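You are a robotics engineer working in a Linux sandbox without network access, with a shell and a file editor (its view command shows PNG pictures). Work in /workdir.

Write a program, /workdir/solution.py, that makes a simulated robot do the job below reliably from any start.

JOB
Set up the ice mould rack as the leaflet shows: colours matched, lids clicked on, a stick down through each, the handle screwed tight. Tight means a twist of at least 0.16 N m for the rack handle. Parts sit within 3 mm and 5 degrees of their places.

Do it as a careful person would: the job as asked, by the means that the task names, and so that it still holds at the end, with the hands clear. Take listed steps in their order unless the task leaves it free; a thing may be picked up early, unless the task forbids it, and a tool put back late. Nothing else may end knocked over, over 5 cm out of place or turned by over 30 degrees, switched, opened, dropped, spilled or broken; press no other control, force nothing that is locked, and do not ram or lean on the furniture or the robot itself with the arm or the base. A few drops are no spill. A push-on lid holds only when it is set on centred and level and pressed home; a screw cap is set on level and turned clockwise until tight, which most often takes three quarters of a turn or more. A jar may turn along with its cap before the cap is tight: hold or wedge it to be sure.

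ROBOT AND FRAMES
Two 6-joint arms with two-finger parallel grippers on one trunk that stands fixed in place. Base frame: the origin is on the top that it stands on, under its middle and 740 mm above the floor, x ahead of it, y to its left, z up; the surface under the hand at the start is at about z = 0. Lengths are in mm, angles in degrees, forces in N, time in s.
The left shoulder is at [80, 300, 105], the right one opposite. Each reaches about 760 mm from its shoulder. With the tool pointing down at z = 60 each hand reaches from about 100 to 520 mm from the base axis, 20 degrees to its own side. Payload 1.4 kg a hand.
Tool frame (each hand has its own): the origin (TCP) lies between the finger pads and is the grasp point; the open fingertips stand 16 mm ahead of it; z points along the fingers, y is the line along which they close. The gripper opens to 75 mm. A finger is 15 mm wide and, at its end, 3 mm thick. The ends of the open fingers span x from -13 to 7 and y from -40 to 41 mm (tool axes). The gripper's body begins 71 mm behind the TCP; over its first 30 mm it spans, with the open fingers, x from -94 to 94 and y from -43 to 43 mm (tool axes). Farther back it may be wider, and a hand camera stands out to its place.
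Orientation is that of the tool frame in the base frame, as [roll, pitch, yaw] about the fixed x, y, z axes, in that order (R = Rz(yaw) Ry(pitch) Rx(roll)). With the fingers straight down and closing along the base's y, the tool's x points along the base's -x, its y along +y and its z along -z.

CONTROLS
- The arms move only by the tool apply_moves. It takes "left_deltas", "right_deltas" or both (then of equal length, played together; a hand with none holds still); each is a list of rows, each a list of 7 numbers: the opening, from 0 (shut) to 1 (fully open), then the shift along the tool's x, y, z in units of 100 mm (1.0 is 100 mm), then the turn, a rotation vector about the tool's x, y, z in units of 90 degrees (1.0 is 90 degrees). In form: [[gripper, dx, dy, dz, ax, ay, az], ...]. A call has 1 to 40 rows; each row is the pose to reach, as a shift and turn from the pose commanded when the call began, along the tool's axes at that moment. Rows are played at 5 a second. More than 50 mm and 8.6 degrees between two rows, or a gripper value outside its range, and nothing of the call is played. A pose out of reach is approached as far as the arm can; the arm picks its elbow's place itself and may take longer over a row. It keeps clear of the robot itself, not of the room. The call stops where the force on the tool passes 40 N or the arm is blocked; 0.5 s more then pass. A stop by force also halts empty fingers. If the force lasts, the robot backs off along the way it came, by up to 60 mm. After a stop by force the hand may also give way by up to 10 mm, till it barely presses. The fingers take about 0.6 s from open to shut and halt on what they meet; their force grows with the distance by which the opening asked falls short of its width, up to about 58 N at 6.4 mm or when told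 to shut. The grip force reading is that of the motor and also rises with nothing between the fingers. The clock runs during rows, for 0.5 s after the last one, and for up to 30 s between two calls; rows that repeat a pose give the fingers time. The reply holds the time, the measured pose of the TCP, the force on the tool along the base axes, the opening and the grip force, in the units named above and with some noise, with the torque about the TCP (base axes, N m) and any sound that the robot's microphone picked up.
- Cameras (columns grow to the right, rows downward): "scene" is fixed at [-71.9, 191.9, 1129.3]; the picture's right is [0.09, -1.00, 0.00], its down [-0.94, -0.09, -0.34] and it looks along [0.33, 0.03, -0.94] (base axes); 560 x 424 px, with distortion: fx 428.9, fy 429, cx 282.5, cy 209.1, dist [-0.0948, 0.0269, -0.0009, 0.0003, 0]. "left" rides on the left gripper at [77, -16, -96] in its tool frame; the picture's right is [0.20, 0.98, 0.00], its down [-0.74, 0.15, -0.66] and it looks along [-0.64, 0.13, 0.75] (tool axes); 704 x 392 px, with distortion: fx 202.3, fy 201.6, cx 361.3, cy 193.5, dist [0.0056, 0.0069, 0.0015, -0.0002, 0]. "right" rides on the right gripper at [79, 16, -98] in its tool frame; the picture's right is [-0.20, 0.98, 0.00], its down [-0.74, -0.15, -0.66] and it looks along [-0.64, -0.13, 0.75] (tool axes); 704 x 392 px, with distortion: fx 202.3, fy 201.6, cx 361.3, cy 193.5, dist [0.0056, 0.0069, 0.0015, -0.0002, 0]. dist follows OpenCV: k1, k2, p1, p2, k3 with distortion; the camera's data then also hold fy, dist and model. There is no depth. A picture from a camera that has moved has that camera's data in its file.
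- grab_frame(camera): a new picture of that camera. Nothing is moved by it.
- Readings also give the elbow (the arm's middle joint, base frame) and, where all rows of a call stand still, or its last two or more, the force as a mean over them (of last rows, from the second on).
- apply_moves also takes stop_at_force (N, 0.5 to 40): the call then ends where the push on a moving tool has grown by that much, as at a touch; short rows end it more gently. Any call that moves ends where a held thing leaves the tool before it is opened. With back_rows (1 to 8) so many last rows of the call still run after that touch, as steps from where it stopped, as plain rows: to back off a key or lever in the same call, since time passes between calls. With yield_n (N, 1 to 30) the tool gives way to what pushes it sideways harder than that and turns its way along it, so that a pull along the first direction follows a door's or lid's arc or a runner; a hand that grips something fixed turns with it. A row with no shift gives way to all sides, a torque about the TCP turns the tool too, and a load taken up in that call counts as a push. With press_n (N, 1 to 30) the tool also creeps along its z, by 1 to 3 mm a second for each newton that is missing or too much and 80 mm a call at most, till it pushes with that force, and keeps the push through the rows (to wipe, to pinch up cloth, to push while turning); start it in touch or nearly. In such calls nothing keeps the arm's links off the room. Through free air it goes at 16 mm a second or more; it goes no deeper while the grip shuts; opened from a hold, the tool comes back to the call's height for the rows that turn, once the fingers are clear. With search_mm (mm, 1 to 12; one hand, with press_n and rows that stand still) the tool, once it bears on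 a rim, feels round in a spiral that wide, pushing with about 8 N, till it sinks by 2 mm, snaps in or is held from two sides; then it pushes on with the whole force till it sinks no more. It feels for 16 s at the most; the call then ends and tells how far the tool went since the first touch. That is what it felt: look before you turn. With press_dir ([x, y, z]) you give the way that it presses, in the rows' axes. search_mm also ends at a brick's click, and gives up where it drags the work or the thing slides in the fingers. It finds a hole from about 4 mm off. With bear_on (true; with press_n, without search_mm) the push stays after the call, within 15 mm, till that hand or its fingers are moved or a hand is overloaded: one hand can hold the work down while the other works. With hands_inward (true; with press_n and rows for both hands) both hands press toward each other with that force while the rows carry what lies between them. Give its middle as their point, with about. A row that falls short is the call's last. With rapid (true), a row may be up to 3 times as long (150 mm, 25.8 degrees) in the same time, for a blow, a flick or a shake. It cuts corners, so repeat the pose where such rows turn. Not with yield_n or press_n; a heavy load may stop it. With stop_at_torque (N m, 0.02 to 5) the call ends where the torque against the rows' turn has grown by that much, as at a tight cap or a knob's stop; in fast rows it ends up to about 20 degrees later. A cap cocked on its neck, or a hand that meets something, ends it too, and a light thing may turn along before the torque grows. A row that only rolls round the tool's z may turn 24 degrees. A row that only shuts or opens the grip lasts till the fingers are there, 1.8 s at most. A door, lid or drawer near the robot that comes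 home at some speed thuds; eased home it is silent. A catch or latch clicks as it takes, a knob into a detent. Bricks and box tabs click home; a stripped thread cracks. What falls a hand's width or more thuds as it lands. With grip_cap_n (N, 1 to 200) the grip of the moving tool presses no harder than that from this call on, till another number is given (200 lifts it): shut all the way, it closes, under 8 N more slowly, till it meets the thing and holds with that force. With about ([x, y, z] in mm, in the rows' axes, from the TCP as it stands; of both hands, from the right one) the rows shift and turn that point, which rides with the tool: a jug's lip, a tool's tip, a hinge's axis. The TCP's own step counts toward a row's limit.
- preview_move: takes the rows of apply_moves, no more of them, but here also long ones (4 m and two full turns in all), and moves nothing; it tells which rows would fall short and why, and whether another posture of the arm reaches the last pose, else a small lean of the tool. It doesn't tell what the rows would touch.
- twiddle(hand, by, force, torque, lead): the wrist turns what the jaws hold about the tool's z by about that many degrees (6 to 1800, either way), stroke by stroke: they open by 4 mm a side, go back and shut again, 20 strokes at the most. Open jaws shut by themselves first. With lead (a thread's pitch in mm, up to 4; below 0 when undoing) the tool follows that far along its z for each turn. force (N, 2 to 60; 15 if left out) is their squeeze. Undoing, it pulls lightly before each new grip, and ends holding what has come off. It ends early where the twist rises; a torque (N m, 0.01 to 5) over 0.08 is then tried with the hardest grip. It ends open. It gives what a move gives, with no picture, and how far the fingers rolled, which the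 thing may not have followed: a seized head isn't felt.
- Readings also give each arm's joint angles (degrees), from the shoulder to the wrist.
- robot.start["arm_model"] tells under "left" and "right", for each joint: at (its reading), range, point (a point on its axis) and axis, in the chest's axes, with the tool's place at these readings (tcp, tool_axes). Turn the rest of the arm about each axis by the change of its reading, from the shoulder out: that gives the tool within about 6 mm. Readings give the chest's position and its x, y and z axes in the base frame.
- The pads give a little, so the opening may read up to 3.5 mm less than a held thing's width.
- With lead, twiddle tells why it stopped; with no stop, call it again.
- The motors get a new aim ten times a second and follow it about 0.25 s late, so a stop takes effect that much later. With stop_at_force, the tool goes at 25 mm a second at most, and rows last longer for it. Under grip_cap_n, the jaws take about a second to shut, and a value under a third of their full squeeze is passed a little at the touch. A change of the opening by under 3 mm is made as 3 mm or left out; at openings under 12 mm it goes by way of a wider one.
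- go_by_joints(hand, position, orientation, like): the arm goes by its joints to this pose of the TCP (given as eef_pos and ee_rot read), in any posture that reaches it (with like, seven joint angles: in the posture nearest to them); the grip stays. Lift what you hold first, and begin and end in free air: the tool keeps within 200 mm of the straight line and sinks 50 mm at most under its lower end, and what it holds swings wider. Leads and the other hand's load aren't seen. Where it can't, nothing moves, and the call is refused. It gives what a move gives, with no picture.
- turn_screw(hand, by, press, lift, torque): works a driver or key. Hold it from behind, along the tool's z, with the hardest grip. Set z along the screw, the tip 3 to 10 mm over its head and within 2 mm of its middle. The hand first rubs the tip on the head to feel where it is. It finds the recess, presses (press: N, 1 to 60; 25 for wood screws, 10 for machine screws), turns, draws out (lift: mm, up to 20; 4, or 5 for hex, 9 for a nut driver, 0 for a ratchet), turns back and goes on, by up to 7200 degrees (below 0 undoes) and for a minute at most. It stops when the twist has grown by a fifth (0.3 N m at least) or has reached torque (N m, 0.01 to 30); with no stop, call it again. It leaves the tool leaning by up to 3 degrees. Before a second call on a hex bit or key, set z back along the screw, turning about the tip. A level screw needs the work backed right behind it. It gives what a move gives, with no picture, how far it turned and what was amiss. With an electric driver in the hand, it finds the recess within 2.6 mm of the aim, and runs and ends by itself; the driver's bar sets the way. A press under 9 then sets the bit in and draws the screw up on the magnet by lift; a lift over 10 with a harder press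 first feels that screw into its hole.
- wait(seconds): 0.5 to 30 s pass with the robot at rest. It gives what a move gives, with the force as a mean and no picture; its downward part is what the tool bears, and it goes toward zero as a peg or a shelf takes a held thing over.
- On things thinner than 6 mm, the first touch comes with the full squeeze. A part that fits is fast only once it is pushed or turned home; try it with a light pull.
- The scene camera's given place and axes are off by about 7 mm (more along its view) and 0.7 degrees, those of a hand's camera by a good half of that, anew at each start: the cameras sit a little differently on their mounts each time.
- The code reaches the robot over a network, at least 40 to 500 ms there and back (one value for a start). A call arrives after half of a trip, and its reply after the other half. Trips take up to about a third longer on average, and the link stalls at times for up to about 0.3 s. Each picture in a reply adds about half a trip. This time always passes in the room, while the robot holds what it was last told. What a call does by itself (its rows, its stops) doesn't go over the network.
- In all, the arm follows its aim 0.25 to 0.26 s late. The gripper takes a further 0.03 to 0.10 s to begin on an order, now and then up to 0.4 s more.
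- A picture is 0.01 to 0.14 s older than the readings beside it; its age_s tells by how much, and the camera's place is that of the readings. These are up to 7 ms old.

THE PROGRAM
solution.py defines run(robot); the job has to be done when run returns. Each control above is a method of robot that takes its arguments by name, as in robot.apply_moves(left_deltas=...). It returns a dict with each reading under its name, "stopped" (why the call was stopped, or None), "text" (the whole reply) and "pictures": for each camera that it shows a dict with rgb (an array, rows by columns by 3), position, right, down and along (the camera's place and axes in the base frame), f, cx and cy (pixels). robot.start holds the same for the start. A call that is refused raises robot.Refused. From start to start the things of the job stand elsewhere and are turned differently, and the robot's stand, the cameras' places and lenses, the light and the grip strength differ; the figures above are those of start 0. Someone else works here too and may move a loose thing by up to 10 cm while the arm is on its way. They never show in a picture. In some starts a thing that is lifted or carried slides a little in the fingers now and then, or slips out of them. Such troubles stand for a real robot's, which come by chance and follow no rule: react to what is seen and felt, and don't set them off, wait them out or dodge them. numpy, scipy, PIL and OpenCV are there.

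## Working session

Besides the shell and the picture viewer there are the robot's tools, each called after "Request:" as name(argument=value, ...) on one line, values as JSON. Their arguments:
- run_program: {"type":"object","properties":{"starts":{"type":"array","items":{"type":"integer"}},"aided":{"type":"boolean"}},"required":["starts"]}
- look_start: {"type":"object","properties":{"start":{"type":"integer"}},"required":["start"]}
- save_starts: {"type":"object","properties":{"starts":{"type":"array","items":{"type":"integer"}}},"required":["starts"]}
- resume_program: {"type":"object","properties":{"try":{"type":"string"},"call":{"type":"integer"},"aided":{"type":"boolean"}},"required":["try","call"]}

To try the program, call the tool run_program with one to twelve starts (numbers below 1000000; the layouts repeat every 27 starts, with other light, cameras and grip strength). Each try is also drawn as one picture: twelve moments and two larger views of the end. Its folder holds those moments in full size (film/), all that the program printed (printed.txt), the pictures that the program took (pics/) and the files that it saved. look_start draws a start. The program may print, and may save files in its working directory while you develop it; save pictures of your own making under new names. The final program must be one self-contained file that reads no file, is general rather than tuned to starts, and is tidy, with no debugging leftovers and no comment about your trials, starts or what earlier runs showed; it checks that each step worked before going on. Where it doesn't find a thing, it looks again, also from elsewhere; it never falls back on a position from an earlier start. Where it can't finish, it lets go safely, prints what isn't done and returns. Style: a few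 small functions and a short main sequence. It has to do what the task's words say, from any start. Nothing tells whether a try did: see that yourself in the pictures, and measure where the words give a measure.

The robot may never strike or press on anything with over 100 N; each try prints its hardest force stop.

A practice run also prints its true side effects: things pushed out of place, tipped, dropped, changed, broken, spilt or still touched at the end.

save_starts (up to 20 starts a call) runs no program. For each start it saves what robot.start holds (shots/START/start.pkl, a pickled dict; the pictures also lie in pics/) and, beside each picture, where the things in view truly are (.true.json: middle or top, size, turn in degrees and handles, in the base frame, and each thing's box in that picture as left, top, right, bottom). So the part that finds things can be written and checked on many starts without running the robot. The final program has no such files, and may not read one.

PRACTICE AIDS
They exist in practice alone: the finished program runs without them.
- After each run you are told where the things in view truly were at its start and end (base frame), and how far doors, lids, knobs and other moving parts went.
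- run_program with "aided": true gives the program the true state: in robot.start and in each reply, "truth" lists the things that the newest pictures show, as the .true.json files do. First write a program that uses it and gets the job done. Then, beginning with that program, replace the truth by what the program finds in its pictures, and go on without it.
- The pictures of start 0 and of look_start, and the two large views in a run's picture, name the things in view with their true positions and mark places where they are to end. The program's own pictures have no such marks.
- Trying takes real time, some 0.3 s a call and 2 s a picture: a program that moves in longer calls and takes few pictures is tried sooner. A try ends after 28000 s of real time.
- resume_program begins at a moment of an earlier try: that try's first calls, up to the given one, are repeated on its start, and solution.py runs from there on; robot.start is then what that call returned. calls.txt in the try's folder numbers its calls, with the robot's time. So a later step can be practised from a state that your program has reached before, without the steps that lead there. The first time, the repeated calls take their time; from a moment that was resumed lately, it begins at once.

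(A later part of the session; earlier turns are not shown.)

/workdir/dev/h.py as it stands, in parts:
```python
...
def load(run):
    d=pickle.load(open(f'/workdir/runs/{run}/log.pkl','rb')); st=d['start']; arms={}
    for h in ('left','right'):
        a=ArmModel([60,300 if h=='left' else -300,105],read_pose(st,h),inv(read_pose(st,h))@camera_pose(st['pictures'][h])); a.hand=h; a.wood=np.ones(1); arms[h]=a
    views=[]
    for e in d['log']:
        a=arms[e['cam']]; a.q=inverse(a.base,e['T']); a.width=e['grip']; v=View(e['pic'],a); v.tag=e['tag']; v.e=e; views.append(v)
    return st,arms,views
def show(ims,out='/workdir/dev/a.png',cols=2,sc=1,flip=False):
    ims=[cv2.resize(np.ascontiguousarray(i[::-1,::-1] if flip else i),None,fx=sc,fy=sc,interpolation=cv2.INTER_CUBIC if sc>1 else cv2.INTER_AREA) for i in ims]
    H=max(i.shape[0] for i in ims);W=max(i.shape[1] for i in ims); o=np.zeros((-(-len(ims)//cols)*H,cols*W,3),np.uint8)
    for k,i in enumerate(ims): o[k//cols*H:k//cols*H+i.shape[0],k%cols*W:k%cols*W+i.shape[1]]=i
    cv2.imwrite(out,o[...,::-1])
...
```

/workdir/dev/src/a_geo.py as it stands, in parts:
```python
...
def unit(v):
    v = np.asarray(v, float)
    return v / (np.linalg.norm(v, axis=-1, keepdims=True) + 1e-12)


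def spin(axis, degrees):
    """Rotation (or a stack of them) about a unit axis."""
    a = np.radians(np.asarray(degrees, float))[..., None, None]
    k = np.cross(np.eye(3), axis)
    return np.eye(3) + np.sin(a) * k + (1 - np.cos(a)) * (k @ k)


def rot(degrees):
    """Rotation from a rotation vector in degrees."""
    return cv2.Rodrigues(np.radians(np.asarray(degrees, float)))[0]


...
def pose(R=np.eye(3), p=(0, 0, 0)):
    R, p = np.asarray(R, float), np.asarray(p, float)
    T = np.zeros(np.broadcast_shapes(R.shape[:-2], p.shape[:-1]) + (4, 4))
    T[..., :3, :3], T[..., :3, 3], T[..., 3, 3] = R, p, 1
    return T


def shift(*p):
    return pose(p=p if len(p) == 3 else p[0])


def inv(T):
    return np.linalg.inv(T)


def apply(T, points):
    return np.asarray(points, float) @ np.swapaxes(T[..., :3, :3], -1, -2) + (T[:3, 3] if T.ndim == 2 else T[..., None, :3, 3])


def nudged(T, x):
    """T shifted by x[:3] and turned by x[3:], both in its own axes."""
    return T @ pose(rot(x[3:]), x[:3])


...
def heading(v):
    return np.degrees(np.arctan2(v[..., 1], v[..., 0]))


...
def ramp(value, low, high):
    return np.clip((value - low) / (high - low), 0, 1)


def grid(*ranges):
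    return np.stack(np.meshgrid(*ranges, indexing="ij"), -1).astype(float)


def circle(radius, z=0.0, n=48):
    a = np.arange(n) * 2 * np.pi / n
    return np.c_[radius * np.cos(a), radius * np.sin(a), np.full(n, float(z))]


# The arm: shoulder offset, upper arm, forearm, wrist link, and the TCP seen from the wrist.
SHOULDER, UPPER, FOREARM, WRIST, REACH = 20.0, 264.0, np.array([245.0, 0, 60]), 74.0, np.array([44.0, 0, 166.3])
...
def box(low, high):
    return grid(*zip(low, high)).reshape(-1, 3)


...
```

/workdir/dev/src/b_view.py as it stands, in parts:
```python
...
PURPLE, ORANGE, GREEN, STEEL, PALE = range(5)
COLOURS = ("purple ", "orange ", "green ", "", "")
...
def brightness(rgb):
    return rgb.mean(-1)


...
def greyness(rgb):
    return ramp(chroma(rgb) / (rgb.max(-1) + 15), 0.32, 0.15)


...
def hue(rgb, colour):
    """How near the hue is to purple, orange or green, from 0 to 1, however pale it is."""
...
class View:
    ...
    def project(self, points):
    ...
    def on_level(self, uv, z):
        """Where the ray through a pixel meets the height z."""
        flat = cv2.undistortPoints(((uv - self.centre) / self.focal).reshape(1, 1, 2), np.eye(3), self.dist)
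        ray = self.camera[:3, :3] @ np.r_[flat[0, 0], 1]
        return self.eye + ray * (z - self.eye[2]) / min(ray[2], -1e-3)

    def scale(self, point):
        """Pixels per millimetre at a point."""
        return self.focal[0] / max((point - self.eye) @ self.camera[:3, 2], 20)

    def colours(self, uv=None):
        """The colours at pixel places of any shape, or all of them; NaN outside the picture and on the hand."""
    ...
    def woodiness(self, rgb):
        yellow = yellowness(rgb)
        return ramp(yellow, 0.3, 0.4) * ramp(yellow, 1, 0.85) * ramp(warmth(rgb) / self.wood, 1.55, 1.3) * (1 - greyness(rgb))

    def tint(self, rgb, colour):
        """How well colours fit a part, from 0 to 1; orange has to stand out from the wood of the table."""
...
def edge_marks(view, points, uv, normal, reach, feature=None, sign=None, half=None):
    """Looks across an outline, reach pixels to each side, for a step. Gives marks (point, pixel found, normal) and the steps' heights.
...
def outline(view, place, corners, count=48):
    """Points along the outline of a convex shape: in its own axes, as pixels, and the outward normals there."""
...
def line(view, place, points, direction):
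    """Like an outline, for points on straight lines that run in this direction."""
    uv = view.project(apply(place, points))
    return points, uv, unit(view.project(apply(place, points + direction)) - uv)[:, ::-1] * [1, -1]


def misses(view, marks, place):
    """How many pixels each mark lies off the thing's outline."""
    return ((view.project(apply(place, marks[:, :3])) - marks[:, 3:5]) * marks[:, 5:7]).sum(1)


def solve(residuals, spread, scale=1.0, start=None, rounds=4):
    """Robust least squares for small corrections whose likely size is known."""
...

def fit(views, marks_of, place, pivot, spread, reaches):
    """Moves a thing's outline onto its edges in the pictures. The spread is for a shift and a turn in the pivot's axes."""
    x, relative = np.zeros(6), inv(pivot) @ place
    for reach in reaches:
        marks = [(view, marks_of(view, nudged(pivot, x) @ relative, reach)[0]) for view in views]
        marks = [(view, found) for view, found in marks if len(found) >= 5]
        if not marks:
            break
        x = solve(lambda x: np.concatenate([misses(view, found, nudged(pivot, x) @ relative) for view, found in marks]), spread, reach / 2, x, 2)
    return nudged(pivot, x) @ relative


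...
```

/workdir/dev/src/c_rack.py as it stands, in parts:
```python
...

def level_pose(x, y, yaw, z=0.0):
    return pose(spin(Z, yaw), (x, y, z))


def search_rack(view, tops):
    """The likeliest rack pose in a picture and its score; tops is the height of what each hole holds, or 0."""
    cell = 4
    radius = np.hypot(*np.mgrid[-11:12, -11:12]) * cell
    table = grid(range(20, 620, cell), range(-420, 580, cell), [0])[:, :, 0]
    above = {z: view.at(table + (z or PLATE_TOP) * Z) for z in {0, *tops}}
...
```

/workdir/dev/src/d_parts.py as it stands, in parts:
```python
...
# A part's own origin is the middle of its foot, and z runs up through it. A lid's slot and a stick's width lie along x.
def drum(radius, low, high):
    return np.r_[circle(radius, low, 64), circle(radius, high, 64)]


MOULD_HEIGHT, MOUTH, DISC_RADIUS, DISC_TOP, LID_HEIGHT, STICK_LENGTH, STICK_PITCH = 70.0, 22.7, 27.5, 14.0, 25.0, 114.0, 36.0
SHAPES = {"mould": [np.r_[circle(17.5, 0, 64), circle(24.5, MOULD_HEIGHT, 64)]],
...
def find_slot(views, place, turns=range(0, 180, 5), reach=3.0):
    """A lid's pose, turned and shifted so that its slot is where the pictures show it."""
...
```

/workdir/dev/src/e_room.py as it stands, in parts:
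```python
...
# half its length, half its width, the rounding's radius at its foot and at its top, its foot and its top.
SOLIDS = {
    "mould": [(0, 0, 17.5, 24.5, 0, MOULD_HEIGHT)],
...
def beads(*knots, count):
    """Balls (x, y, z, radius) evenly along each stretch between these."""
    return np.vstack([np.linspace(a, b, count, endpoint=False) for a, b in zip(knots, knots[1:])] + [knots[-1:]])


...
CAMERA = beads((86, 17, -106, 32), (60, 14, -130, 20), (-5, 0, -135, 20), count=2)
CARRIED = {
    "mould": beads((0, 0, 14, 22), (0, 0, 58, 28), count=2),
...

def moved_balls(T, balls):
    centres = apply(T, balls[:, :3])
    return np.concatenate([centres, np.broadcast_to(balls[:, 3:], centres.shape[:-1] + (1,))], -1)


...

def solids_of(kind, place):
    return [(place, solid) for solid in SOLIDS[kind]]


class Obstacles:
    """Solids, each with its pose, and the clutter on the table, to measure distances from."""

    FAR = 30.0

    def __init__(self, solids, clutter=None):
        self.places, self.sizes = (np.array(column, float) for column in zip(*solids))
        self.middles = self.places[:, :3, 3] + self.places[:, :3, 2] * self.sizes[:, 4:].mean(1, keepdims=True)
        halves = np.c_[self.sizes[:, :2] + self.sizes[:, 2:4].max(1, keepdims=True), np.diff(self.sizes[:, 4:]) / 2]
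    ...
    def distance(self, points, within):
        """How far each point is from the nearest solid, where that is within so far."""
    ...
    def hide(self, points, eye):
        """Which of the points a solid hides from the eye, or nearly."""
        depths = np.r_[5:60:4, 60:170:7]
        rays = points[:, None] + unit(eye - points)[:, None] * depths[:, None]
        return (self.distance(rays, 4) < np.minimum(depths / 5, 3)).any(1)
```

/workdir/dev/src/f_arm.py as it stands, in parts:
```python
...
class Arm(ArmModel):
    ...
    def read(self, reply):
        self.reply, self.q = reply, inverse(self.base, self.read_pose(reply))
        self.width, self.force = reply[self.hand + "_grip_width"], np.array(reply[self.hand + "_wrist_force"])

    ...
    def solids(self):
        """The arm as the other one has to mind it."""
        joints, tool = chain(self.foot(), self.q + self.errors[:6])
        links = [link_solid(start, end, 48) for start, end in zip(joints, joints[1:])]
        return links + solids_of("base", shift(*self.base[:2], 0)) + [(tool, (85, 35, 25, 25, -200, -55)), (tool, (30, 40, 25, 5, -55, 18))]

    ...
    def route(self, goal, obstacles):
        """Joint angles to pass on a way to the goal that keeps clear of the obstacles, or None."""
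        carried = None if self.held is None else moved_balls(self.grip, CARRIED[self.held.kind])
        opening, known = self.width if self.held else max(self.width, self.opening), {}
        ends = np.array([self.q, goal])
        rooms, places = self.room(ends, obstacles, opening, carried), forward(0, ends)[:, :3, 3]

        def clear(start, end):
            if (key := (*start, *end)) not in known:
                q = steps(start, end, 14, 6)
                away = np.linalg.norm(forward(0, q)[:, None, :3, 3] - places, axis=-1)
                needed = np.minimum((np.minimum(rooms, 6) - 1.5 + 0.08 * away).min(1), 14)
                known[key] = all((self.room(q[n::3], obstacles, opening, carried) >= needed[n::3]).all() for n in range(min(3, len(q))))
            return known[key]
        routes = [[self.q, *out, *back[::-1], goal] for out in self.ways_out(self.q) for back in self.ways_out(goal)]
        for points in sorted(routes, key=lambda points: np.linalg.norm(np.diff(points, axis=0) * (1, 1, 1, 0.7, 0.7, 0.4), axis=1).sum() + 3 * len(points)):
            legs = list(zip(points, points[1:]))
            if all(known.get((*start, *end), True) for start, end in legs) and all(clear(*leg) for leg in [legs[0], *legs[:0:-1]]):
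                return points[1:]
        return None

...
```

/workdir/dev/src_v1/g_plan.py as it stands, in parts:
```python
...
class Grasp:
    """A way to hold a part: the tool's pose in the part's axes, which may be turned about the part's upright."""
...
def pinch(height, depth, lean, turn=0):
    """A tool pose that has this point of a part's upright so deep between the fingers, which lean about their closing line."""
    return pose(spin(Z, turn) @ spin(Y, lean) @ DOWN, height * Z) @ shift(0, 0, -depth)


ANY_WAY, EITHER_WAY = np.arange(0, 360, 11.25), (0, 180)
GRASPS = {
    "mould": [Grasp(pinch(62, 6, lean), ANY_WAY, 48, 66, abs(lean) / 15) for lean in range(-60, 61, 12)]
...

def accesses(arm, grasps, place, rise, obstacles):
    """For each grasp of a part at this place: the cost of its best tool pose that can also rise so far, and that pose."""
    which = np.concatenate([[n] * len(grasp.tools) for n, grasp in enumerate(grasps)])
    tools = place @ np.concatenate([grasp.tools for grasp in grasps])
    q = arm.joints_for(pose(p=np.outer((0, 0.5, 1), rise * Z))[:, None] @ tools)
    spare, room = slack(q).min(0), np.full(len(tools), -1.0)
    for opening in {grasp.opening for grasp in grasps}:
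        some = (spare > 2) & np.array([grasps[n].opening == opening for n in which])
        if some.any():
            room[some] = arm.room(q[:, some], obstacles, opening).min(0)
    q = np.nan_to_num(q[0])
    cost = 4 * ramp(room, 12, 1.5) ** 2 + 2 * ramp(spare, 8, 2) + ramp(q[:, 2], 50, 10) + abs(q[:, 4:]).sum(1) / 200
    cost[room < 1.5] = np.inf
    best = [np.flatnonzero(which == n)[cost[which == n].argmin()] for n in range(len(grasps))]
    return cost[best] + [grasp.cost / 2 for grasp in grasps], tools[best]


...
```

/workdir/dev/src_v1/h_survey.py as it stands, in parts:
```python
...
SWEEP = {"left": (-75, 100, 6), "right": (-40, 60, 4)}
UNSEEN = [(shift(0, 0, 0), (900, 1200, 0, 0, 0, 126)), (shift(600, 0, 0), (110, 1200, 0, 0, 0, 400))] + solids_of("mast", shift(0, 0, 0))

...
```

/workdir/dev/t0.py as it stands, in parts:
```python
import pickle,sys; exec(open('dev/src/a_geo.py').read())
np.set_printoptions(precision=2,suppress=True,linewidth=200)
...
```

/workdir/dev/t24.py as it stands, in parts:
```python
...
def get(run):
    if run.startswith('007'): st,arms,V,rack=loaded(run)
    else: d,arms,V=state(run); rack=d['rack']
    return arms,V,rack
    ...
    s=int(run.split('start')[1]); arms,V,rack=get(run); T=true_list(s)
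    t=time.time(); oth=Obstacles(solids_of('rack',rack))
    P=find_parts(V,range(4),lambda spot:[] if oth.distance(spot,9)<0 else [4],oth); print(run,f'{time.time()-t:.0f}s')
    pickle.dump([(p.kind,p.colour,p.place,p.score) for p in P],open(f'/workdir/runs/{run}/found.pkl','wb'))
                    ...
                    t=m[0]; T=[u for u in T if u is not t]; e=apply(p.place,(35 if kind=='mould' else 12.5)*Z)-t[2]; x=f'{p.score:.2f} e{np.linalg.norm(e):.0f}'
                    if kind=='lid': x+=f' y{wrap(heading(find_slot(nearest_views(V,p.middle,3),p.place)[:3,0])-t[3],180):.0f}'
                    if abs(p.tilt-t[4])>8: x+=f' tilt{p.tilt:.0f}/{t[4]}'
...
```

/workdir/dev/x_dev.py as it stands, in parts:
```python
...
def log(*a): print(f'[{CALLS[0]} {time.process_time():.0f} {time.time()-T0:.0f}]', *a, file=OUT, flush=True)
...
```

```bash
cd /workdir/dev; python3 - <<'E'
s=open('src/b_view.py').read()
i=s.index('def fit(views')
s=s[:i].rstrip()+'\n'
open('src/b_view.py','w').write(s)
import os
os.rename('src/c_rack.py','src_v1/c_rack2.py'); os.rename('src/d_parts.py','src_v1/d_parts2.py')
os.rename('src/e_room.py','src/c_room.py'); os.rename('src/f_arm.py','src/d_arm.py'); os.rename('src/g_plan.py','src/e_plan.py'); os.rename('src/h_survey.py','src/k_survey.py')
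s=open('src/c_room.py').read()
i=s.index('SOLIDS = {'); j=s.index('FLOOR =')
s=s[:i]+'''MAST = [(shift(0, 0, 0), solid) for solid in ((0, 0, 52, 52, 0, 60), (0, 0, 30, 30, 60, 900))]
'''+s[j:]
i=s.index('CARRIED = {'); j=s.index('\n\ndef moved_balls')
s=s[:i]+s[j:]
i=s.index('def solids_of'); j=s.index('class Obstacles')
s=s[:i]+s[j:]
open('src/c_room.py','w').write(s)
s=open('src/d_arm.py').read()
s=s.replace('''        return links + solids_of("base", shift(*self.base[:2], 0)) + [''','''        base = [(shift(*self.base[:2], 0), solid) for solid in ((0, 0, 52, 52, 0, 70), (0, 0, 46, 46, 70, 150))]
        return links + base + [''').replace("CARRIED[self.held.kind]","self.held.balls")
open('src/d_arm.py','w').write(s)
s=open('src/e_plan.py').read()
i=s.index('GRASPS = {'); j=s.index('\n\ndef accesses')
s=s[:i]+s[j:]
open('src/e_plan.py','w').write(s)
s=open('src/a_geo.py').read()
s=s.replace('''def inv(T):''','''def level_pose(x, y, yaw, z=0.0):
    return pose(spin(Z, yaw), (x, y, z))


def tilt_of(place):
    return np.degrees(np.arccos(np.clip(place[2, 2], -1, 1)))


def inv(T):''').replace('''# The arm: shoulder''','''def drum(radius, low, high):
    return np.r_[circle(radius, low, 64), circle(radius, high, 64)]


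# The arm: shoulder''')
open('src/a_geo.py','w').write(s)
s=open('src/k_survey.py').read()
s=s.replace('solids_of("mast", shift(0, 0, 0))','MAST')
open('src/k_survey.py','w').write(s)
E
cat > src/f_things.py <<'E'


# ---------------------------------------------------------------- the things of the job

BOARD = 8.0  # the thickness of the boards on the table


class Thing:
    """Something whose shape is known. Its own origin is the middle of its foot, and z runs up through it."""

    centre, fewest = 0.0, 20  # the height of its middle; the fewest points of its edges that show it well

    def __init__(self, place, colour=None):
        self.place, self.colour = place, colour
        self.hole = None  # where in the rack it has been put
        self.others = None  # the obstacles that may hide it

    def __str__(self):
        return COLOURS[self.colour] + type(self).__name__.lower()

    @classmethod
    def lying(cls, colour, middle, yaw=0.0, tilt=0.0):
        """One that has its middle here and leans by tilt toward yaw."""
        return cls(pose(spin(Z, yaw) @ spin(Y, tilt), middle) @ shift(0, 0, -cls.centre), colour)

    @property
    def middle(self):
        return apply(self.place, self.centre * Z)

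    @property
    def tilt(self):
        return tilt_of(self.place)

    def solids(self):
        return [(self.place, solid) for solid in self.bulk]

    def hidden(self, view, points):
        return np.zeros(len(points), bool) if self.others is None else self.others.hide(points, view.eye)

    def marks(self, view, place, reach):
        """Marks on its edges if it had this pose, and how many points of these are in view."""
        marks, step = (np.concatenate(column) for column in zip(*self.edges(view, place, reach)))
        step[self.hidden(view, apply(place, marks[:, :3]))] = np.nan
        return marks[step > 9], np.isfinite(step).sum()

    def refit(self, views, spread=None, reaches=(8, 5, 3, 2), pivot=None):
        """Moves its edges onto those in the pictures. The spread is for a shift and a turn in the pivot's axes."""
        pivot = shift(self.middle) if pivot is None else pivot
        x, relative = np.zeros(6), inv(pivot) @ self.place
        for reach in reaches:
            marks = [(view, found) for view in views if len(found := self.marks(view, self.place, reach)[0]) >= 4]
            if marks:
                x = solve(lambda x: np.concatenate([misses(view, found, nudged(pivot, x) @ relative) for view, found in marks]),
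                          self.freedom() if spread is None else spread, reach / 2, x, 2)
                self.place = nudged(pivot, x) @ relative

    def agreement(self, view):
        """The share of its visible edges that the picture has, when it may be shifted a little."""
        marks, count = self.marks(view, self.place, 3)
        off = misses(view, marks, self.place) - grid(*[np.arange(-2, 2.1, 0.5)] * 2).reshape(-1, 2) @ marks[:, 5:].T
        return ramp(abs(off) - 0.3 * view.scale(self.middle), 1.3, 0.5).sum(1).max() / max(count, self.fewest)

    def likeness(self, views):
        """How well the pictures that show its place agree that it is there, from 0 to 1; None if none does."""
        scores = [ramp(colouring, 0, 0.7) * self.agreement(view) for view in views if (colouring := self.colouring(view)) is not None]
        return np.mean(sorted(scores)[len(scores) // 3:]) if scores else None

    def silhouette(self, view, place, count):
        """The outlines of its convex pieces, without what lies within another piece."""
        pieces = [outline(view, place, corners, count // (3 if n else 1)) for n, corners in enumerate(self.pieces)]
        points, uv, normal = (np.vstack(column) for column in zip(*pieces))
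        keep = np.ones(len(uv), bool)
        for _, rim, out in pieces:
            if len(rim) and len(pieces) > 1:
                keep &= (uv @ out.T - (rim * out).sum(1)).max(1) > -0.5
        return points[keep], uv[keep], normal[keep]

    def tinted(self, view):
        return lambda rgb: np.dstack([rgb, 120 * view.tint(rgb, self.colour)])


class Plastic(Thing):
    """A mould or a lid."""

    def edges(self, view, place, reach):
        """Steps along its silhouette, except where the rack has the same colour behind it, and along its rim."""
        points, uv, normal = self.silhouette(view, place, 64)
        marks, step = edge_marks(view, points, uv, normal, reach, self.tinted(view) if reach > 2 else None)
        if self.hole is not None:
            step[view.tint(view.colours(uv + normal * (reach + 1)), self.colour) > 0.4] = np.nan
        yield marks, step
        radius, height, sign = self.rim
        eye = unit(apply(inv(place), view.eye) - height * Z)
        points, uv, normal = outline(view, place, circle(radius, height, 64), 48)
        keep = (eye[2] > 0.25) & ((points @ unit(eye * (1, 1, 0)) > 0.3 * radius) | (sign < 0 and reach <= 3))
        marks, step = edge_marks(view, points[keep], uv[keep], normal[keep], reach, brightness, sign)
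        yield marks, 1.7 * step

    def colouring(self, view):
        """How much more its inside has its colour than its surroundings do; None if too little of it is in view."""
        points, uv, normal = outline(view, self.place, self.pieces[0][::2], 24)
        seen = ~self.hidden(view, apply(self.place, points))
        if seen.sum() < 8:
            return None
        inward = (uv[seen].mean(0) - uv[seen]) * np.array([0.2, 0.55])[:, None, None]
        *inside, around = view.tint(view.colours(uv[seen] + np.r_[inward, [normal[seen] * (1.5 + 2 * view.scale(self.middle))]]), self.colour)
        if np.isfinite(inside).sum() < 16:
            return None
        return np.nanmean(inside) - (self.hole is None) * np.nansum(around) / max(np.isfinite(around).sum(), 1)


class Mould(Plastic):
    centre, rim, seat = 37.0, (22.7, 70, -1), 6.0
    pieces = [np.r_[circle(17.5, 0, 64), circle(24.5, 70, 64)]]
    bulk = [(0, 0, 17.5, 24.5, 0, 70)]
    balls = beads((0, 0, 14, 22), (0, 0, 58, 28), count=2)
    grasps = ([Grasp(pinch(62, 6, lean), ANY_WAY, 48, 66, abs(lean) / 15) for lean in range(-60, 61, 12)]
              + [Grasp(pinch(50, 10, side * lean), ANY_WAY, 45, 66, lean / 15) for lean in (72, 85, 100, 115) for side in (-1, 1)])

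    def freedom(self):
        return [20, 20, 4, 0.3, 0.3, 0.01] if self.tilt < 10 else [20, 20, 4, 6, 6, 12]


class Lid(Plastic):
    """A plug, a disc over it, and on that a boss with a funnel to the slot, which lies along x."""

    centre, rim, seat, height = 12.0, (27.5, 14, 1), 68.5, 25.0
    pieces = [drum(27.5, 8, 14), box((-10.5, -5.7, 14), (10.5, 5.7, height))]
    bulk = [(0, 0, 27.5, 27.5, 3, 13), (10, 5.5, 0, 0, 13, height)]
    balls = np.c_[circle(21, 8, 10), np.full(10, 9)]
    grasps = [Grasp(pinch(15 + abs(lean) / 10, 16, lean, turn), EITHER_WAY, width, width + 20, abs(lean) / 10 + turn / 60)
              for lean in range(-40, 31, 10) for turn, width in ((0, 11.5), (90, 21))]

    def freedom(self):
        return [20, 20, 4, 4, 4, 0.01]

    def slot(self, views, turns=range(0, 180, 5), reach=3.0):
        """Its pose, turned and shifted so that the boss's top is brighter than the funnel and the surroundings."""
        def frame(half_length, half_width, z):
            return np.r_[grid(np.linspace(-half_length, half_length, 7), (-half_width, half_width), [z]).reshape(-1, 3),
                         grid((-half_length, half_length), (-half_width / 3, half_width / 3), [z]).reshape(-1, 3)]
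        zones = np.r_[frame(5, 0.7, self.height - 2), frame(9, 4.6, self.height), frame(12.2, 7.4, self.height)]
        weights = np.repeat([-1, 1.6, -0.6], len(zones) // 3)
        places = self.place @ pose(spin(Z, np.array(turns))[:, None], grid(*[np.linspace(-reach, reach, 9)] * 2, [0]).reshape(-1, 3))
        scores = [np.nan_to_num(np.log(brightness(view.at(apply(places, zones))) + 10) @ weights) for view in views]
        turn = sum(score.max(1) for score in scores).argmax()
        return places[turn, scores[0][turn].argmax()]


class Stick(Thing):
    """Its width lies along x."""

    centre, fewest, seat, length = 57.0, 6, 9.0, 114.0
    spine = np.outer(np.arange(5, 111, 3), Z)
    bulk = [(5, 1, 0, 0, 0, length)]
    balls = beads((0, 0, 4, 6), (0, 0, 110, 6), count=10)
    grasps = [Grasp(pinch(height, 8, lean), EITHER_WAY, 2, 18, abs(lean) / 20 + abs(height - 60) / 20)
              for lean in range(-50, 51, 10) for height in (42, 50, 60, 75, 90)]

    def edges(self, view, place, reach):
        """The strip along its middle line, and steps at its two ends."""
        points, uv, normal = line(view, place, self.spine, Z)
        half = sum(abs(((view.project(apply(place, points + side)) - uv) * normal).sum(1, keepdims=True)) for side in (5 * X, Y))
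        yield edge_marks(view, points, uv, normal, reach, half=np.maximum(half, 1.2))
        points, uv, normal = line(view, place, np.repeat([0 * Z, self.length * Z], 3, 0), Z)
        yield edge_marks(view, points, uv, normal[:, ::-1] * (1, -1), reach)

    def colouring(self, view):
        points = apply(self.place, self.spine)
        pale = view.tint(view.at(points[~self.hidden(view, points)]), PALE)
        return np.nanmean(pale) if np.isfinite(pale).sum() >= 4 else None


class Handle(Thing):
    """A steel socket, a rod and a black knob, which counts as its middle."""

    centre, seat = 105.0, 50.0
    pieces = [drum(16, 94, 116), drum(6.5, 0, 19), drum(4, 19, 94)]
    bulk = [(0, 0, 7, 5, 0, 94), (0, 0, 16, 16, 94, 116)]
    balls = np.r_[beads((0, 0, 6, 9), (0, 0, 88, 7), count=7), [(0, 0, centre, 19)]]
    grasps = [Grasp(pinch(centre, 8, lean), ANY_WAY, 31, 52, abs(lean) / 15) for lean in (-30, -40, -50, -60, -70, -80, -88, -105, 50, 70, 88, 105)]

    def freedom(self):
        return [20, 20, 4, 3, 3, 12]

    def edges(self, view, place, reach):
        yield edge_marks(view, *self.silhouette(view, place, 60), reach, self.tinted(view))

    @staticmethod
    def rod_scores(view, places):
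        """For each of these poses, how much of the rod is grey with wood to both sides of it; NaN if it is out of view."""
        axis = apply(places, np.outer(np.arange(5, 88, 6), Z))
        aside = 11 * unit(np.cross(axis - view.eye, places[..., None, :3, 2]))
        scores = greyness(view.at(axis)) * np.sqrt(view.woodiness(view.at(axis - aside)) * view.woodiness(view.at(axis + aside)))
        seen = np.isfinite(scores).sum(-1)
        return np.where(seen > 7, np.nansum(scores, -1) / np.maximum(seen, 1), np.nan)

    def colouring(self, view):
        score = self.rod_scores(view, self.place) * greyness(view.at(self.middle + circle(7, n=6))).mean()
        return score if np.isfinite(score) else None


class Holder(Thing):
    """The block in which the sticks stand in a row along x, on a board."""

    centre, pitch = 70.0, 36.0
    bulk = [(112, 14, 0, 0, -BOARD, 30)]

    def __init__(self, place):
        super().__init__(place, PALE)
        self.slots = list(np.arange(-2.5, 3) * self.pitch)  # where sticks are left

    def sticks(self, place=None):
        return [Stick((self.place if place is None else place) @ shift(slot * X), PALE) for slot in self.slots]

    def freedom(self):
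        return [8, 8, 2, 0.01, 0.01, 3]

    def edges(self, view, place, reach):
        for slot, stick in zip(self.slots, self.sticks(place)):
            for marks, step in stick.edges(view, stick.place, reach):
                yield marks + np.r_[slot, np.zeros(6)], np.where(marks[:, 2] > 34, step, np.nan)

    def colouring(self, view):
        each = [colouring for stick in self.sticks() if (colouring := stick.colouring(view)) is not None]
        return np.mean(each) if each else None


class Rack(Thing):
    """Its y runs from the green holes to the purple ones."""

    centre, fewest, stud_top = 48.0, 60, 62.0
    holes = np.array([[x, y, 48.0] for y in (76, 0, -76) for x in (46, -46)])
    hole_colours = np.repeat([PURPLE, ORANGE, GREEN], 2)
    bulk = [(83, 118, 0, 0, 0, centre), (0, 0, 8, 5, centre, stud_top)]

    def freedom(self):
        return [20, 20, 20, 5, 5, 5]

    def edges(self, view, place, reach):
        """Steps in colourfulness at both edges of the rings round its holes."""
        for hole, colour in zip(self.holes, self.hole_colours):
            for radius, side in ((30.7, 1), (23.2, -1)):
                points, uv, normal = outline(view, place, hole + circle(radius, n=96))
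                marks, step = edge_marks(view, points, uv, normal * side, reach, chroma, 1)
                yield marks, step * (hue(view.colours(marks[:, 3:5] - 1.5 * marks[:, 5:]), colour) > 0.5)
E
cat > src/g_find.py <<'E'


# ---------------------------------------------------------------- finding things

def search_rack(view, tops):
    """The likeliest rack pose in a picture and its score; tops is the height of what each hole holds, or 0."""
    cell = 4
    radius = np.hypot(*np.mgrid[-11:12, -11:12]) * cell
    table = grid(range(20, 620, cell), range(-420, 580, cell), [0])[:, :, 0]
    above = {z: view.at(table + (z or Rack.centre) * Z) for z in {0, *tops}}
    bare = np.array([(0, 38, 0), (0, -38, 0), (0, 105, 0), (0, -105, 0), (74, 38, 0), (74, -38, 0), (-74, 38, 0), (-74, -38, 0)])

    def match(z, colour):
        inside, around = (radius <= 27, radius > 33) if z else ((radius >= 22) & (radius <= 32), radius > 38)
        found = np.float32(np.nan_to_num(view.tint(above[z], colour) if z else hue(above[z], colour)))
        return cv2.GaussianBlur(cv2.filter2D(found, -1, inside / inside.sum() - around / around.sum()), (0, 0), 1)

    maps = [match(z, colour) for z, colour in zip(tops, Rack.hole_colours)]
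    maps += [cv2.GaussianBlur(np.nan_to_num(2 * greyness(above[0]) - 1), (0, 0), 1.5)] * len(bare)
    best = (-9, None)
    for yaw in range(-45, 46, 3):
        steps = np.round(apply(level_pose(0, 0, yaw), np.r_[Rack.holes, bare])[:, :2] / cell).astype(int)
        each = np.array([np.roll(found, -step, (0, 1)) for found, step in zip(maps, steps)])
        score = each[:6].mean(0) + np.maximum(each[0:6:2], each[1:6:2]).min(0) + 0.4 * each[6:].mean(0)
        at = np.unravel_index(score.argmax(), score.shape)
        best = max(best, (score[at], level_pose(*table[at][:2], yaw)), key=lambda found: found[0])
    return best


def sight_rack(view, place, slop):
    """The empty rack's pose as one picture shows it when the camera's aim may be off by slop degrees, or None."""
    probes = np.array([Rack.holes[:, None] + circle(radius, n=20) for radius in (27, 34, 18)]).reshape(-1, 3)
    for step, count in ((1.2, int(slop / 1.2)), (0.4, 2)):
        turns = [rot([a * step, b * step, 0]) for a in range(-count, count + 1) for b in range(-count, count + 1)]
        places = view.camera @ pose(turns) @ inv(view.camera) @ place
        seen = view.at(apply(places, probes)).reshape(len(places), 3, 3, -1, 3)
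        place = places[(sum(np.nansum(hue(seen[:, :, colour], colour), -1) for colour in range(3)) @ [1, -0.5, -0.5]).argmax()]
    rack = Rack(place)
    rack.refit([view], reaches=(6, 5, 4, 3, 2, 2))
    marks = rack.marks(view, rack.place, 2)[0]
    marks = marks[abs(misses(view, marks, rack.place)) < 0.8]
    return rack.place if len(marks) > 130 and len(np.unique(np.round(marks[:, 1] / 76))) == 3 else None


def search_holder(views, slots):
    """The likeliest pose of the holder that has sticks at these slots: pale strips that stand out from what is behind them."""
    cell = 3
    table = grid(range(150, 560, cell), range(-500, 500, cell), [0])[:, :, 0]
    votes, seen = np.zeros((2, *table.shape[:2]))
    for view in views:
        near = np.linalg.norm(table - view.eye, axis=-1) < 520
        aside = 9 * unit(np.cross(table[near] - view.eye, Z))
        for z in (75, 95, 112):
            middle, *flanks = (view.at(table[near] + z * Z + side * aside) for side in (0, -1, 1))
            contrast = np.min([np.linalg.norm(middle - flank, axis=-1) for flank in flanks], 0)
            votes[near] += np.nan_to_num(view.tint(middle, PALE) * ramp(contrast, 10, 40))
            seen[near] += np.isfinite(contrast)
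    votes = cv2.GaussianBlur(votes / (seen + 6), (0, 0), 0.7)
    best = (-1, None)
    for yaw in range(50, 131):
        steps = np.round(np.outer(slots, spin(Z, yaw)[:2, 0]) / cell).astype(int)
        score = sum(np.roll(votes, -step, (0, 1)) for step in steps) * (1 - abs(yaw - 90) / 1000)
        at = np.unravel_index(score.argmax(), score.shape)
        best = max(best, (score[at], level_pose(*table[at][:2], yaw, BOARD)), key=lambda found: found[0])
    return best[1]


def blobs(view, colour):
    """Patches as big as a part of this colour (for steel, as the handle's knob): middle, spot on the table, and share of wood round each."""
    rgb = view.colours()
    mask = np.uint8(view.tint(rgb, colour) > 0.5)
    if colour == STEEL:
        mask = cv2.morphologyEx(mask * (brightness(rgb) < 0.6 * np.nanmedian(brightness(rgb))), cv2.MORPH_CLOSE, np.ones((5, 5)))
        mask = cv2.morphologyEx(mask, cv2.MORPH_OPEN, np.ones((5, 5)))
    _, _, stats, centres = cv2.connectedComponentsWithStats(mask, connectivity=4)
    low, high = (250, 4000) if colour == STEEL else (400, 12000)
    for centre, (_, _, width, height, area) in zip(centres[1:], stats[1:]):
        spot = view.on_level(centre, 25) if area > 50 else 9999 * X
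        if -120 < spot[0] < 660 and abs(spot[1]) < 820 and low < area / view.scale(spot) ** 2 < high:
            around = view.woodiness(view.colours(centre + circle(0.6, n=24)[:, :2] * (width + 8, height + 8)))
            yield centre, spot, np.nansum(around) / max(np.isfinite(around).sum(), 8)


def guesses(view, colour, centre, floor):
    """The parts and poses that might explain a blob, on a floor of this height."""
    if colour == STEEL:
        knob = view.on_level(centre, floor + 15)
        handles = [Handle.lying(STEEL, knob, yaw, 88) for yaw in range(0, 360, 3)]
        return [handles[np.nan_to_num(Handle.rod_scores(view, np.array([handle.place for handle in handles]))).argmax()]]
    poses = [(Lid, 12, 0, 0), (Mould, 37, 0, 0)] + [(Mould, 21, yaw, 85) for yaw in range(0, 360, 30)]
    poses += [(Mould, 32, yaw, 55) for yaw in range(0, 360, 60)]
    return [kind.lying(colour, view.on_level(centre, floor + z), yaw, tilt) for kind, z, yaw, tilt in poses]


def nearest_views(views, point, count):
    showing = [view for view in views if np.isfinite(view.at(point + circle(22, n=6))[:, 0]).sum() >= 4]
    return sorted(showing, key=lambda view: np.linalg.norm(view.eye - point))[:count]


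def explain(views, view, parts, others):
    """Those of the guesses that look best in one picture, fitted to the nearest ones, each with its score."""
    ranked = sorted(((part.colouring(view) or 0, n) for n, part in enumerate(parts)), reverse=True)
    for part in [parts[n] for rank, (colouring, n) in enumerate(ranked) if colouring > 0.3 and (rank < 2 or parts[n].tilt < 1)]:
        near, part.others = nearest_views(views, part.middle, 4), others
        if np.median([part.colouring(other) or 0 for other in near + [view]]) > 0.15:
            part.refit(near)
            yield part.likeness(near) or 0, part


def find_parts(views, colours, others, wanted):
    """The moulds, lids and handles of these colours that the pictures show on the table at wanted spots, the surest first."""
    found = []
    for colour in colours:
        seen = [(view, centre, spot) for view in views for centre, spot, wood in blobs(view, colour) if wood > 0.25 and wanted(spot)]
        for view, centre, spot in sorted(seen, key=lambda blob: np.linalg.norm(blob[0].eye - blob[2])):
            sure = [part.middle for score, part in found if part.colour == colour and score > 0.7]
            if not any(np.linalg.norm(view.project(point) - centre) < 22 * view.scale(spot) for point in sure):
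                found += explain(views, view, guesses(view, colour, centre, BOARD / 2), others)
    kept = []
    for score, part in sorted(found, key=lambda one: -one[0]):
        if score > 0.3 and 2 < part.middle[2] < 55 and all(np.linalg.norm((part.middle - other.middle)[:2]) > 38 for other in kept):
            part.score = score
            kept.append(part)
    return kept
E
python3 - <<'E'
s=open('/workdir/dev/t24.py').read()
s=s.replace("Obstacles(solids_of('rack',rack))","Obstacles(Rack(rack).solids())").replace("lambda spot:[] if oth.distance(spot,9)<0 else [4],oth)","oth,lambda spot:oth.distance(spot,9)>0)")
s=s.replace("p.kind","type(p).__name__.lower()").replace("find_slot(nearest_views(V,p.middle,3),p.place)","p.slot(nearest_views(V,p.middle,3))")
open('/workdir/dev/t24.py','w').write(s)
E
cat > ft.sh <<'E'
(python3 t24.py 010_start0 010_start6 007_start{1,2,3,8} > o1.txt 2>&1 &  python3 t24.py 010_start15 007_start{11,14,16,17,21,24} > o2.txt 2>&1; wait); cat o1.txt o2.txt
E
bash ft.sh
```

```text
Traceback (most recent call last):
  File "/workdir/dev/t24.py", line 1, in <module>
    exec(open('h.py').read())
    ~~~~^^^^^^^^^^^^^^^^^^^^^
  File "<string>", line 3, in <module>
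  File "/workdir/dev/src/f_things.py", line 174, in <module>
    class Handle(Thing):
  File "/workdir/dev/src/f_things.py", line 181, in Handle
    grasps = [Grasp(pinch(centre, 8, lean), ANY_WAY, 31, 52, abs(lean) / 15) for lean in (-30, -40, -50, -60, -70, -80, -88, -105, 50, 70, 88, 105)]
                          ^^^^^^
NameError: name 'centre' is not defined
Traceback (most recent call last):
  File "/workdir/dev/t24.py", line 1, in <module>
    exec(open('h.py').read())
    ~~~~^^^^^^^^^^^^^^^^^^^^^
  File "<string>", line 3, in <module>
  File "/workdir/dev/src/f_things.py", line 174, in <module>
    class Handle(Thing):
  File "/workdir/dev/src/f_things.py", line 181, in Handle
    grasps = [Grasp(pinch(centre, 8, lean), ANY_WAY, 31, 52, abs(lean) / 15) for lean in (-30, -40, -50, -60, -70, -80, -88, -105, 50, 70, 88, 105)]
                          ^^^^^^
NameError: name 'centre' is not defined
```

```bash
cd /workdir/dev; sed -i 's/Grasp(pinch(centre, 8/Grasp(pinch(105, 8/' src/f_things.py; bash ft.sh
```

```text
010_start0 12s
   pm: 0.80 e3, 0.44 e24, 0.39?(628,-111,27) | om: 0.90 e2, 0.88 e3 | gm: 0.95 e2, 0.76 e6 | pl: 0.85 e6 y13, 0.84 e4 y-5, 0.50?(315,720,6), 0.43?(370,704,24) | ol: 0.75 e2 y-4, 0.62?(325,59,13) | gl: 0.84?(459,184,6), 0.52?(495,-45,6) | h: 0.70?(251,738,15)
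010_start6 12s
   pm: 0.96 e5, 0.85 e1, 0.45?(631,-420,22), 0.30?(348,394,21) | om: 0.96 e5, 0.88 e1, 0.49?(635,-361,25) | gm: 0.75 e1, 0.75 e1 | pl: 0.96 e6 y-10, 0.66 e5 y-1 | ol: 0.87 e6 y-2, 0.76 e5 y-0 | gl: 0.93?(114,-98,14), 0.67?(528,-359,6) | h: 0.71?(308,139,23)
007_start1 15s
   pm: 0.86 e3, 0.83 e3, 0.50?(373,712,13), 0.49?(346,792,28), 0.47?(621,-44,33) | om: 0.90 e5, 0.87 e7, 0.56?(669,-65,11), 0.48?(608,-308,21), 0.43?(654,-101,11), 0.39?(462,-116,29) | gm: 0.97 e3, 0.88 e6 | pl: 0.88?(110,45,12), 0.82 e6 y-0, 0.46?(330,704,6) | ol: 0.65 e4 y0, 0.60 e6 y-57 | gl: 0.86?(128,-174,15), 0.82?(319,-90,17), 0.37?(527,75,28) | h: 0.69?(301,366,17)
007_start2 14s
   pm: 0.76 e4, 0.73 e5, 0.48?(632,-112,25), 0.38?(351,804,25) | om: 0.89 e2, 0.81 e2, 0.37?(640,-58,24), 0.32?(597,-67,32) | gm: 0.84 e7, 0.83 e6 | pl: 0.91 e3 y-0, 0.67 e2 y4, 0.53?(313,706,12), 0.33?(264,470,25) | ol: 0.74?(76,104,14), 0.64 e3 y-1, 0.33?(611,-307,24) | gl: 0.86?(324,-91,15), 0.66?(518,-24,16) | h: 0.52?(477,533,16)
007_start3 13s
   pm: 0.92 e6, 0.72 e4, 0.50?(622,-157,31), 0.48?(339,685,33), 0.32?(647,-188,20) | om: 0.90 e2, 0.84 e7, 0.40?(289,746,36), 0.36?(628,-447,16), 0.34?(25,769,20), 0.33?(583,762,21), 0.31?(204,767,20), 0.30?(-89,630,30) | gm: 0.97 e4, 0.82 e4, 0.37?(447,398,41) | pl: 0.97 e6 y-5, 0.76 e6 y-1, 0.56?(325,596,10), 0.39?(371,605,11), 0.39?(628,-222,24), 0.36?(448,639,8), 0.31?(370,441,17) | ol: 0.81 e3 y2, 0.77?(136,-75,11), 0.33?(550,40,23) | gl: 0.94?(243,-91,17), 0.46?(450,-174,11), 0.37?(562,-15,13) | h: 0.39?(446,230,17)
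007_start8 13s
   pm: 0.86 e2, 0.80 e2 | om: 0.91 e1, 0.89 e1, 0.45?(636,-78,24), 0.42?(636,-118,25), 0.37?(602,-48,41) | gm: 0.85 e5, 0.80 e1 | pl: 0.92 e4 y-0, 0.78 e2 y2, 0.50?(344,702,8), 0.35?(396,460,20), 0.33?(372,551,24), 0.31?(600,445,10) | ol: 0.82 e2 y-3, 0.70?(436,207,5) | gl: 0.91?(241,61,19), 0.36?(594,575,23), 0.33?(453,-65,10) | h: 0.68?(81,485,16)
010_start15 12s
   pm: 0.88 e7, 0.83 e3, 0.49?(359,695,33), 0.40?(635,-115,24), 0.35?(636,-65,24) | om: 0.89 e4, 0.80 e9 | gm: 0.91 e8, 0.72 e9 | pl: 0.93 e6 y-30, 0.76 e1 y1, 0.42?(455,745,3) | ol: 0.89 e2 y1, 0.75?(242,-37,15), 0.44?(529,106,21) | gl: 0.85?(143,-168,10), 0.66?(494,-113,7) | h: 0.56?(452,369,16)
007_start11 13s
   pm: 0.83 e7, 0.79 e2, 0.52?(313,654,18), 0.44?(575,-167,26), 0.42?(581,-113,27) | om: 0.92 e3, 0.88?(119,636,41), 0.42?(234,815,25), 0.34?(573,-365,24) | gm: 0.82 e2, 0.69 e4 | pl: 0.94 e5 y-0, 0.70 e8 y6, 0.46?(256,666,12), 0.36?(289,724,30) | ol: 0.71 e4 y4, 0.69 e4 y1, 0.32?(497,80,24), 0.30?(544,-256,29) | gl: 0.84?(208,24,17), 0.81?(53,-140,13) | h: 0.72?(247,413,24)
007_start14 15s
   pm: 0.78 e4, 0.78 e6, 0.59?(629,-208,29), 0.52?(360,546,15), 0.49?(343,628,39), 0.44?(635,-268,20) | om: 0.78?(149,440,24), 0.75 e3, 0.39?(297,710,23), 0.33?(631,720,11), 0.32?(609,-478,26) | gm: 0.98 e5, 0.92 e3 | pl: 0.97 e5 y-5, 0.70 e8 y18, 0.43?(318,565,2) | ol: 0.71 e5 y3, 0.44 e16 y-20, 0.40?(538,-17,26) | gl: 0.86?(247,-119,16), 0.77?(121,-141,10), 0.42?(545,-68,22) | h: 0.70?(267,273,24)
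007_start16 11s
   pm: 0.87 e4, 0.78 e3, 0.51?(407,719,16), 0.43?(637,-52,25) | om: 0.81 e6, 0.81 e4, 0.50?(630,-112,30), 0.33?(604,-84,37) | gm: 0.80 e1, 0.77 e8, 0.33?(514,81,25) | pl: 0.92 e6 y5, 0.83 e5 y-1 | ol: 0.73?(118,13,11), 0.53 e5 y-85, 0.32?(619,-304,19) | gl: 0.95?(304,-95,16), 0.93?(143,157,12) | h: 0.71?(144,586,17)
007_start17 17s
   pm: 0.88 e5, 0.72 e5 tilt48/0, 0.55?(361,701,19), 0.33?(353,803,23) | om: 0.83 e7, 0.77 e7, 0.48?(644,-61,19), 0.37?(595,-310,31), 0.31?(415,621,50) | gm: 0.92 e5, 0.39?(36,464,41) | pl: 0.80 e8 y-5, 0.73 e2 y-4, 0.50?(323,693,14), 0.38?(628,-136,16) | ol: 0.68 e3 y1, 0.68?(313,61,24) | gl: 0.61?(517,-5,8), 0.57?(240,62,19) | h: 0.51?(217,527,21)
   MISSED [('mould', 2, array([ 49., 436.,  35.]), 0)]
007_start21 14s
   pm: 0.94 e2, 0.86 e2, 0.40?(402,718,16), 0.36?(522,535,13) | om: 0.83 e3, 0.71 e4, 0.52?(631,-58,27), 0.48?(633,-110,20), 0.33?(601,-31,40) | gm: 0.90 e3, 0.89 e4 | pl: 0.97 e5 y-30, 0.78 e22 y-4 | ol: 0.51?(499,-66,6), 0.33?(617,-302,17), 0.31 e7 y48 | gl: 0.93?(221,-195,11), 0.92?(122,110,15) | h: 0.33?(380,382,17)
007_start24 14s
   pm: 0.94 e7, 0.84 e2, 0.53?(638,-112,24), 0.43?(409,717,20) | om: 0.90 e4, 0.80 e3, 0.38?(646,-200,11), 0.37?(646,-74,23) | gm: 0.96 e5, 0.86 e6, 0.43?(564,266,28) | pl: 0.82 e5 y54, 0.77 e4 y2, 0.55?(329,699,9), 0.52?(548,182,7), 0.33?(367,701,27) | ol: 0.74 e2 y1, 0.61?(334,45,15), 0.54?(547,133,6) | gl: 0.95?(112,125,14), 0.56?(633,53,17), 0.45?(529,82,17), 0.41?(465,-78,13) | h: 0.71?(250,418,24)
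```

```bash
cd /workdir/dev; cat > src/h_table.py <<'E'


class Table:
    """A map of the table: where its wood is bare, where boards lie, and how high the rest is."""

    CELL, CORNER, SIZE, LEVELS = 10, np.array([-150, -850, 4]), (90, 175), 8

    def __init__(self, views):
        self.points = self.CORNER + self.CELL * grid(*map(range, (*self.SIZE, self.LEVELS)))
        wood, seen = np.zeros((2, *self.points.shape[:-1]))
        pale = np.zeros(self.SIZE)
        for view in views:
            near = np.linalg.norm(self.points[:, :, 0] - view.eye, axis=-1) < 600
            rgb = view.at(self.points[near])
            woody = view.woodiness(rgb)
            wood[near] += woody > 0.5
            seen[near] += np.isfinite(woody)
            pale[near] += view.tint(rgb[:, 0], PALE) > 0.5
        self.seen = seen[..., 0] > 0
        self.taken = np.cumprod((wood < 2) & (wood < 0.3 * seen), -1) > 0
        self.bare = self.seen & ~self.taken[..., 0]
        self.board = pale > 0.5 * wood[..., 0]
        self.field = None

    def leaflet(self, rack):
        """The pose of the leaflet's foot, which faces the rack from behind it."""
        bare = cv2.GaussianBlur(np.float32(self.bare), (0, 0), 0.7)
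        front, behind = grid([-30, -12], range(-170, 171, 20), [0]).reshape(-1, 3), grid([12, 35, 60], range(-165, 166, 22), [0]).reshape(-1, 3)
        beside = grid([12, 35, 60], [-215, 215], [0]).reshape(-1, 3)
        places = pose(spin(Z, np.arange(-20, 21, 2))[:, None], rack[:3, 3] + grid(range(110, 380, 5), range(-200, 201, 10), [0]).reshape(-1, 3))

        def share(points):
            cells = (apply(places, points) - self.CORNER)[..., :2] / self.CELL
            return ndimage.map_coordinates(bare, np.moveaxis(cells, -1, 0), order=1).mean(-1)
        score = share(front) - share(behind) + 0.3 * share(beside)
        return places[np.unravel_index(score.argmax(), score.shape)]

    def forget(self, known):
        """Leaves out of the clutter what stands at or near these obstacles."""
        self.taken[known.distance(self.points[:, :, 1], 40) < 32] = False
        clutter = self.taken & self.taken[..., 1:2]
        self.field = (ndimage.distance_transform_edt(~np.pad(clutter, ((0, 0), (0, 0), (0, 9)))) - 0.5) * self.CELL

    def distance(self, points):
        """How far each point is from the clutter."""
        cells = np.clip(np.round((points - self.CORNER) / self.CELL), 0, np.array(self.field.shape) - 1).astype(int)
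        return self.field[cells[..., 0], cells[..., 1], cells[..., 2]]
E
cat > t29.py <<'E'
__name__='x'; exec(open('t24.py').read())
ims=[]
for run in ['010_start0','010_start6','010_start15','007_start11','007_start3','007_start24']:
    arms,V,rack=get(run); t=time.time(); M=Table(V); t1=time.time()-t; L=M.leaflet(rack); print(run,L[:2,3],heading(L[:3,0]),t1,time.time()-t)
    P=[{'mould':Mould,'lid':Lid,'handle':Handle}[k](pl,c) for k,c,pl,sc in pickle.load(open(f'/workdir/runs/{run}/found.pkl','rb')) if sc>.6]
    H=Holder(search_holder(V,np.arange(-2.5,3)*36))
    im=np.zeros((*M.SIZE,3),np.uint8); im[M.seen]=(60,60,200); im[M.bare]=(150,100,60); im[M.bare&M.board]=(220,200,130)
    M.forget(Obstacles(sum((p.solids() for p in P+[H,Rack(rack)]),MAST)))
    h=M.taken.sum(-1); im[h>1]=(h[h>1,None]*30*np.array([1,1,1]))
    im=cv2.resize(im,None,fx=4,fy=4,interpolation=0); 
    for p in apply(L,[[0,y,0] for y in range(-175,176,10)]): c=((p-M.CORNER)[:2]/10+.5)*4; cv2.circle(im,(int(c[1]),int(c[0])),1,(255,0,0),-1)
    for p in P: c=((p.middle-M.CORNER)[:2]/10+.5)*4; cv2.circle(im,(int(c[1]),int(c[0])),9,(0,255,0),1)
    ims.append(im)
show(ims,cols=2,flip=True)
E
python3 t29.py
```

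```text
010_start0 [512.53 247.82] 4.0 0.8942914009094238 1.1758098602294922
010_start6 [497.74 -16.7 ] -2.0 0.93233323097229 1.2089204788208008
010_start15 [490.25 270.82] 0.0 0.9007728099822998 1.1693239212036133
007_start11 [455.08 239.  ] -2.0 0.7452459335327148 1.003387451171875
007_start3 [500.56 238.39] 2.0 0.7418036460876465 0.9882802963256836
007_start24 [490.74 321.82] 2.0 0.7155795097351074 0.9423291683197021
```

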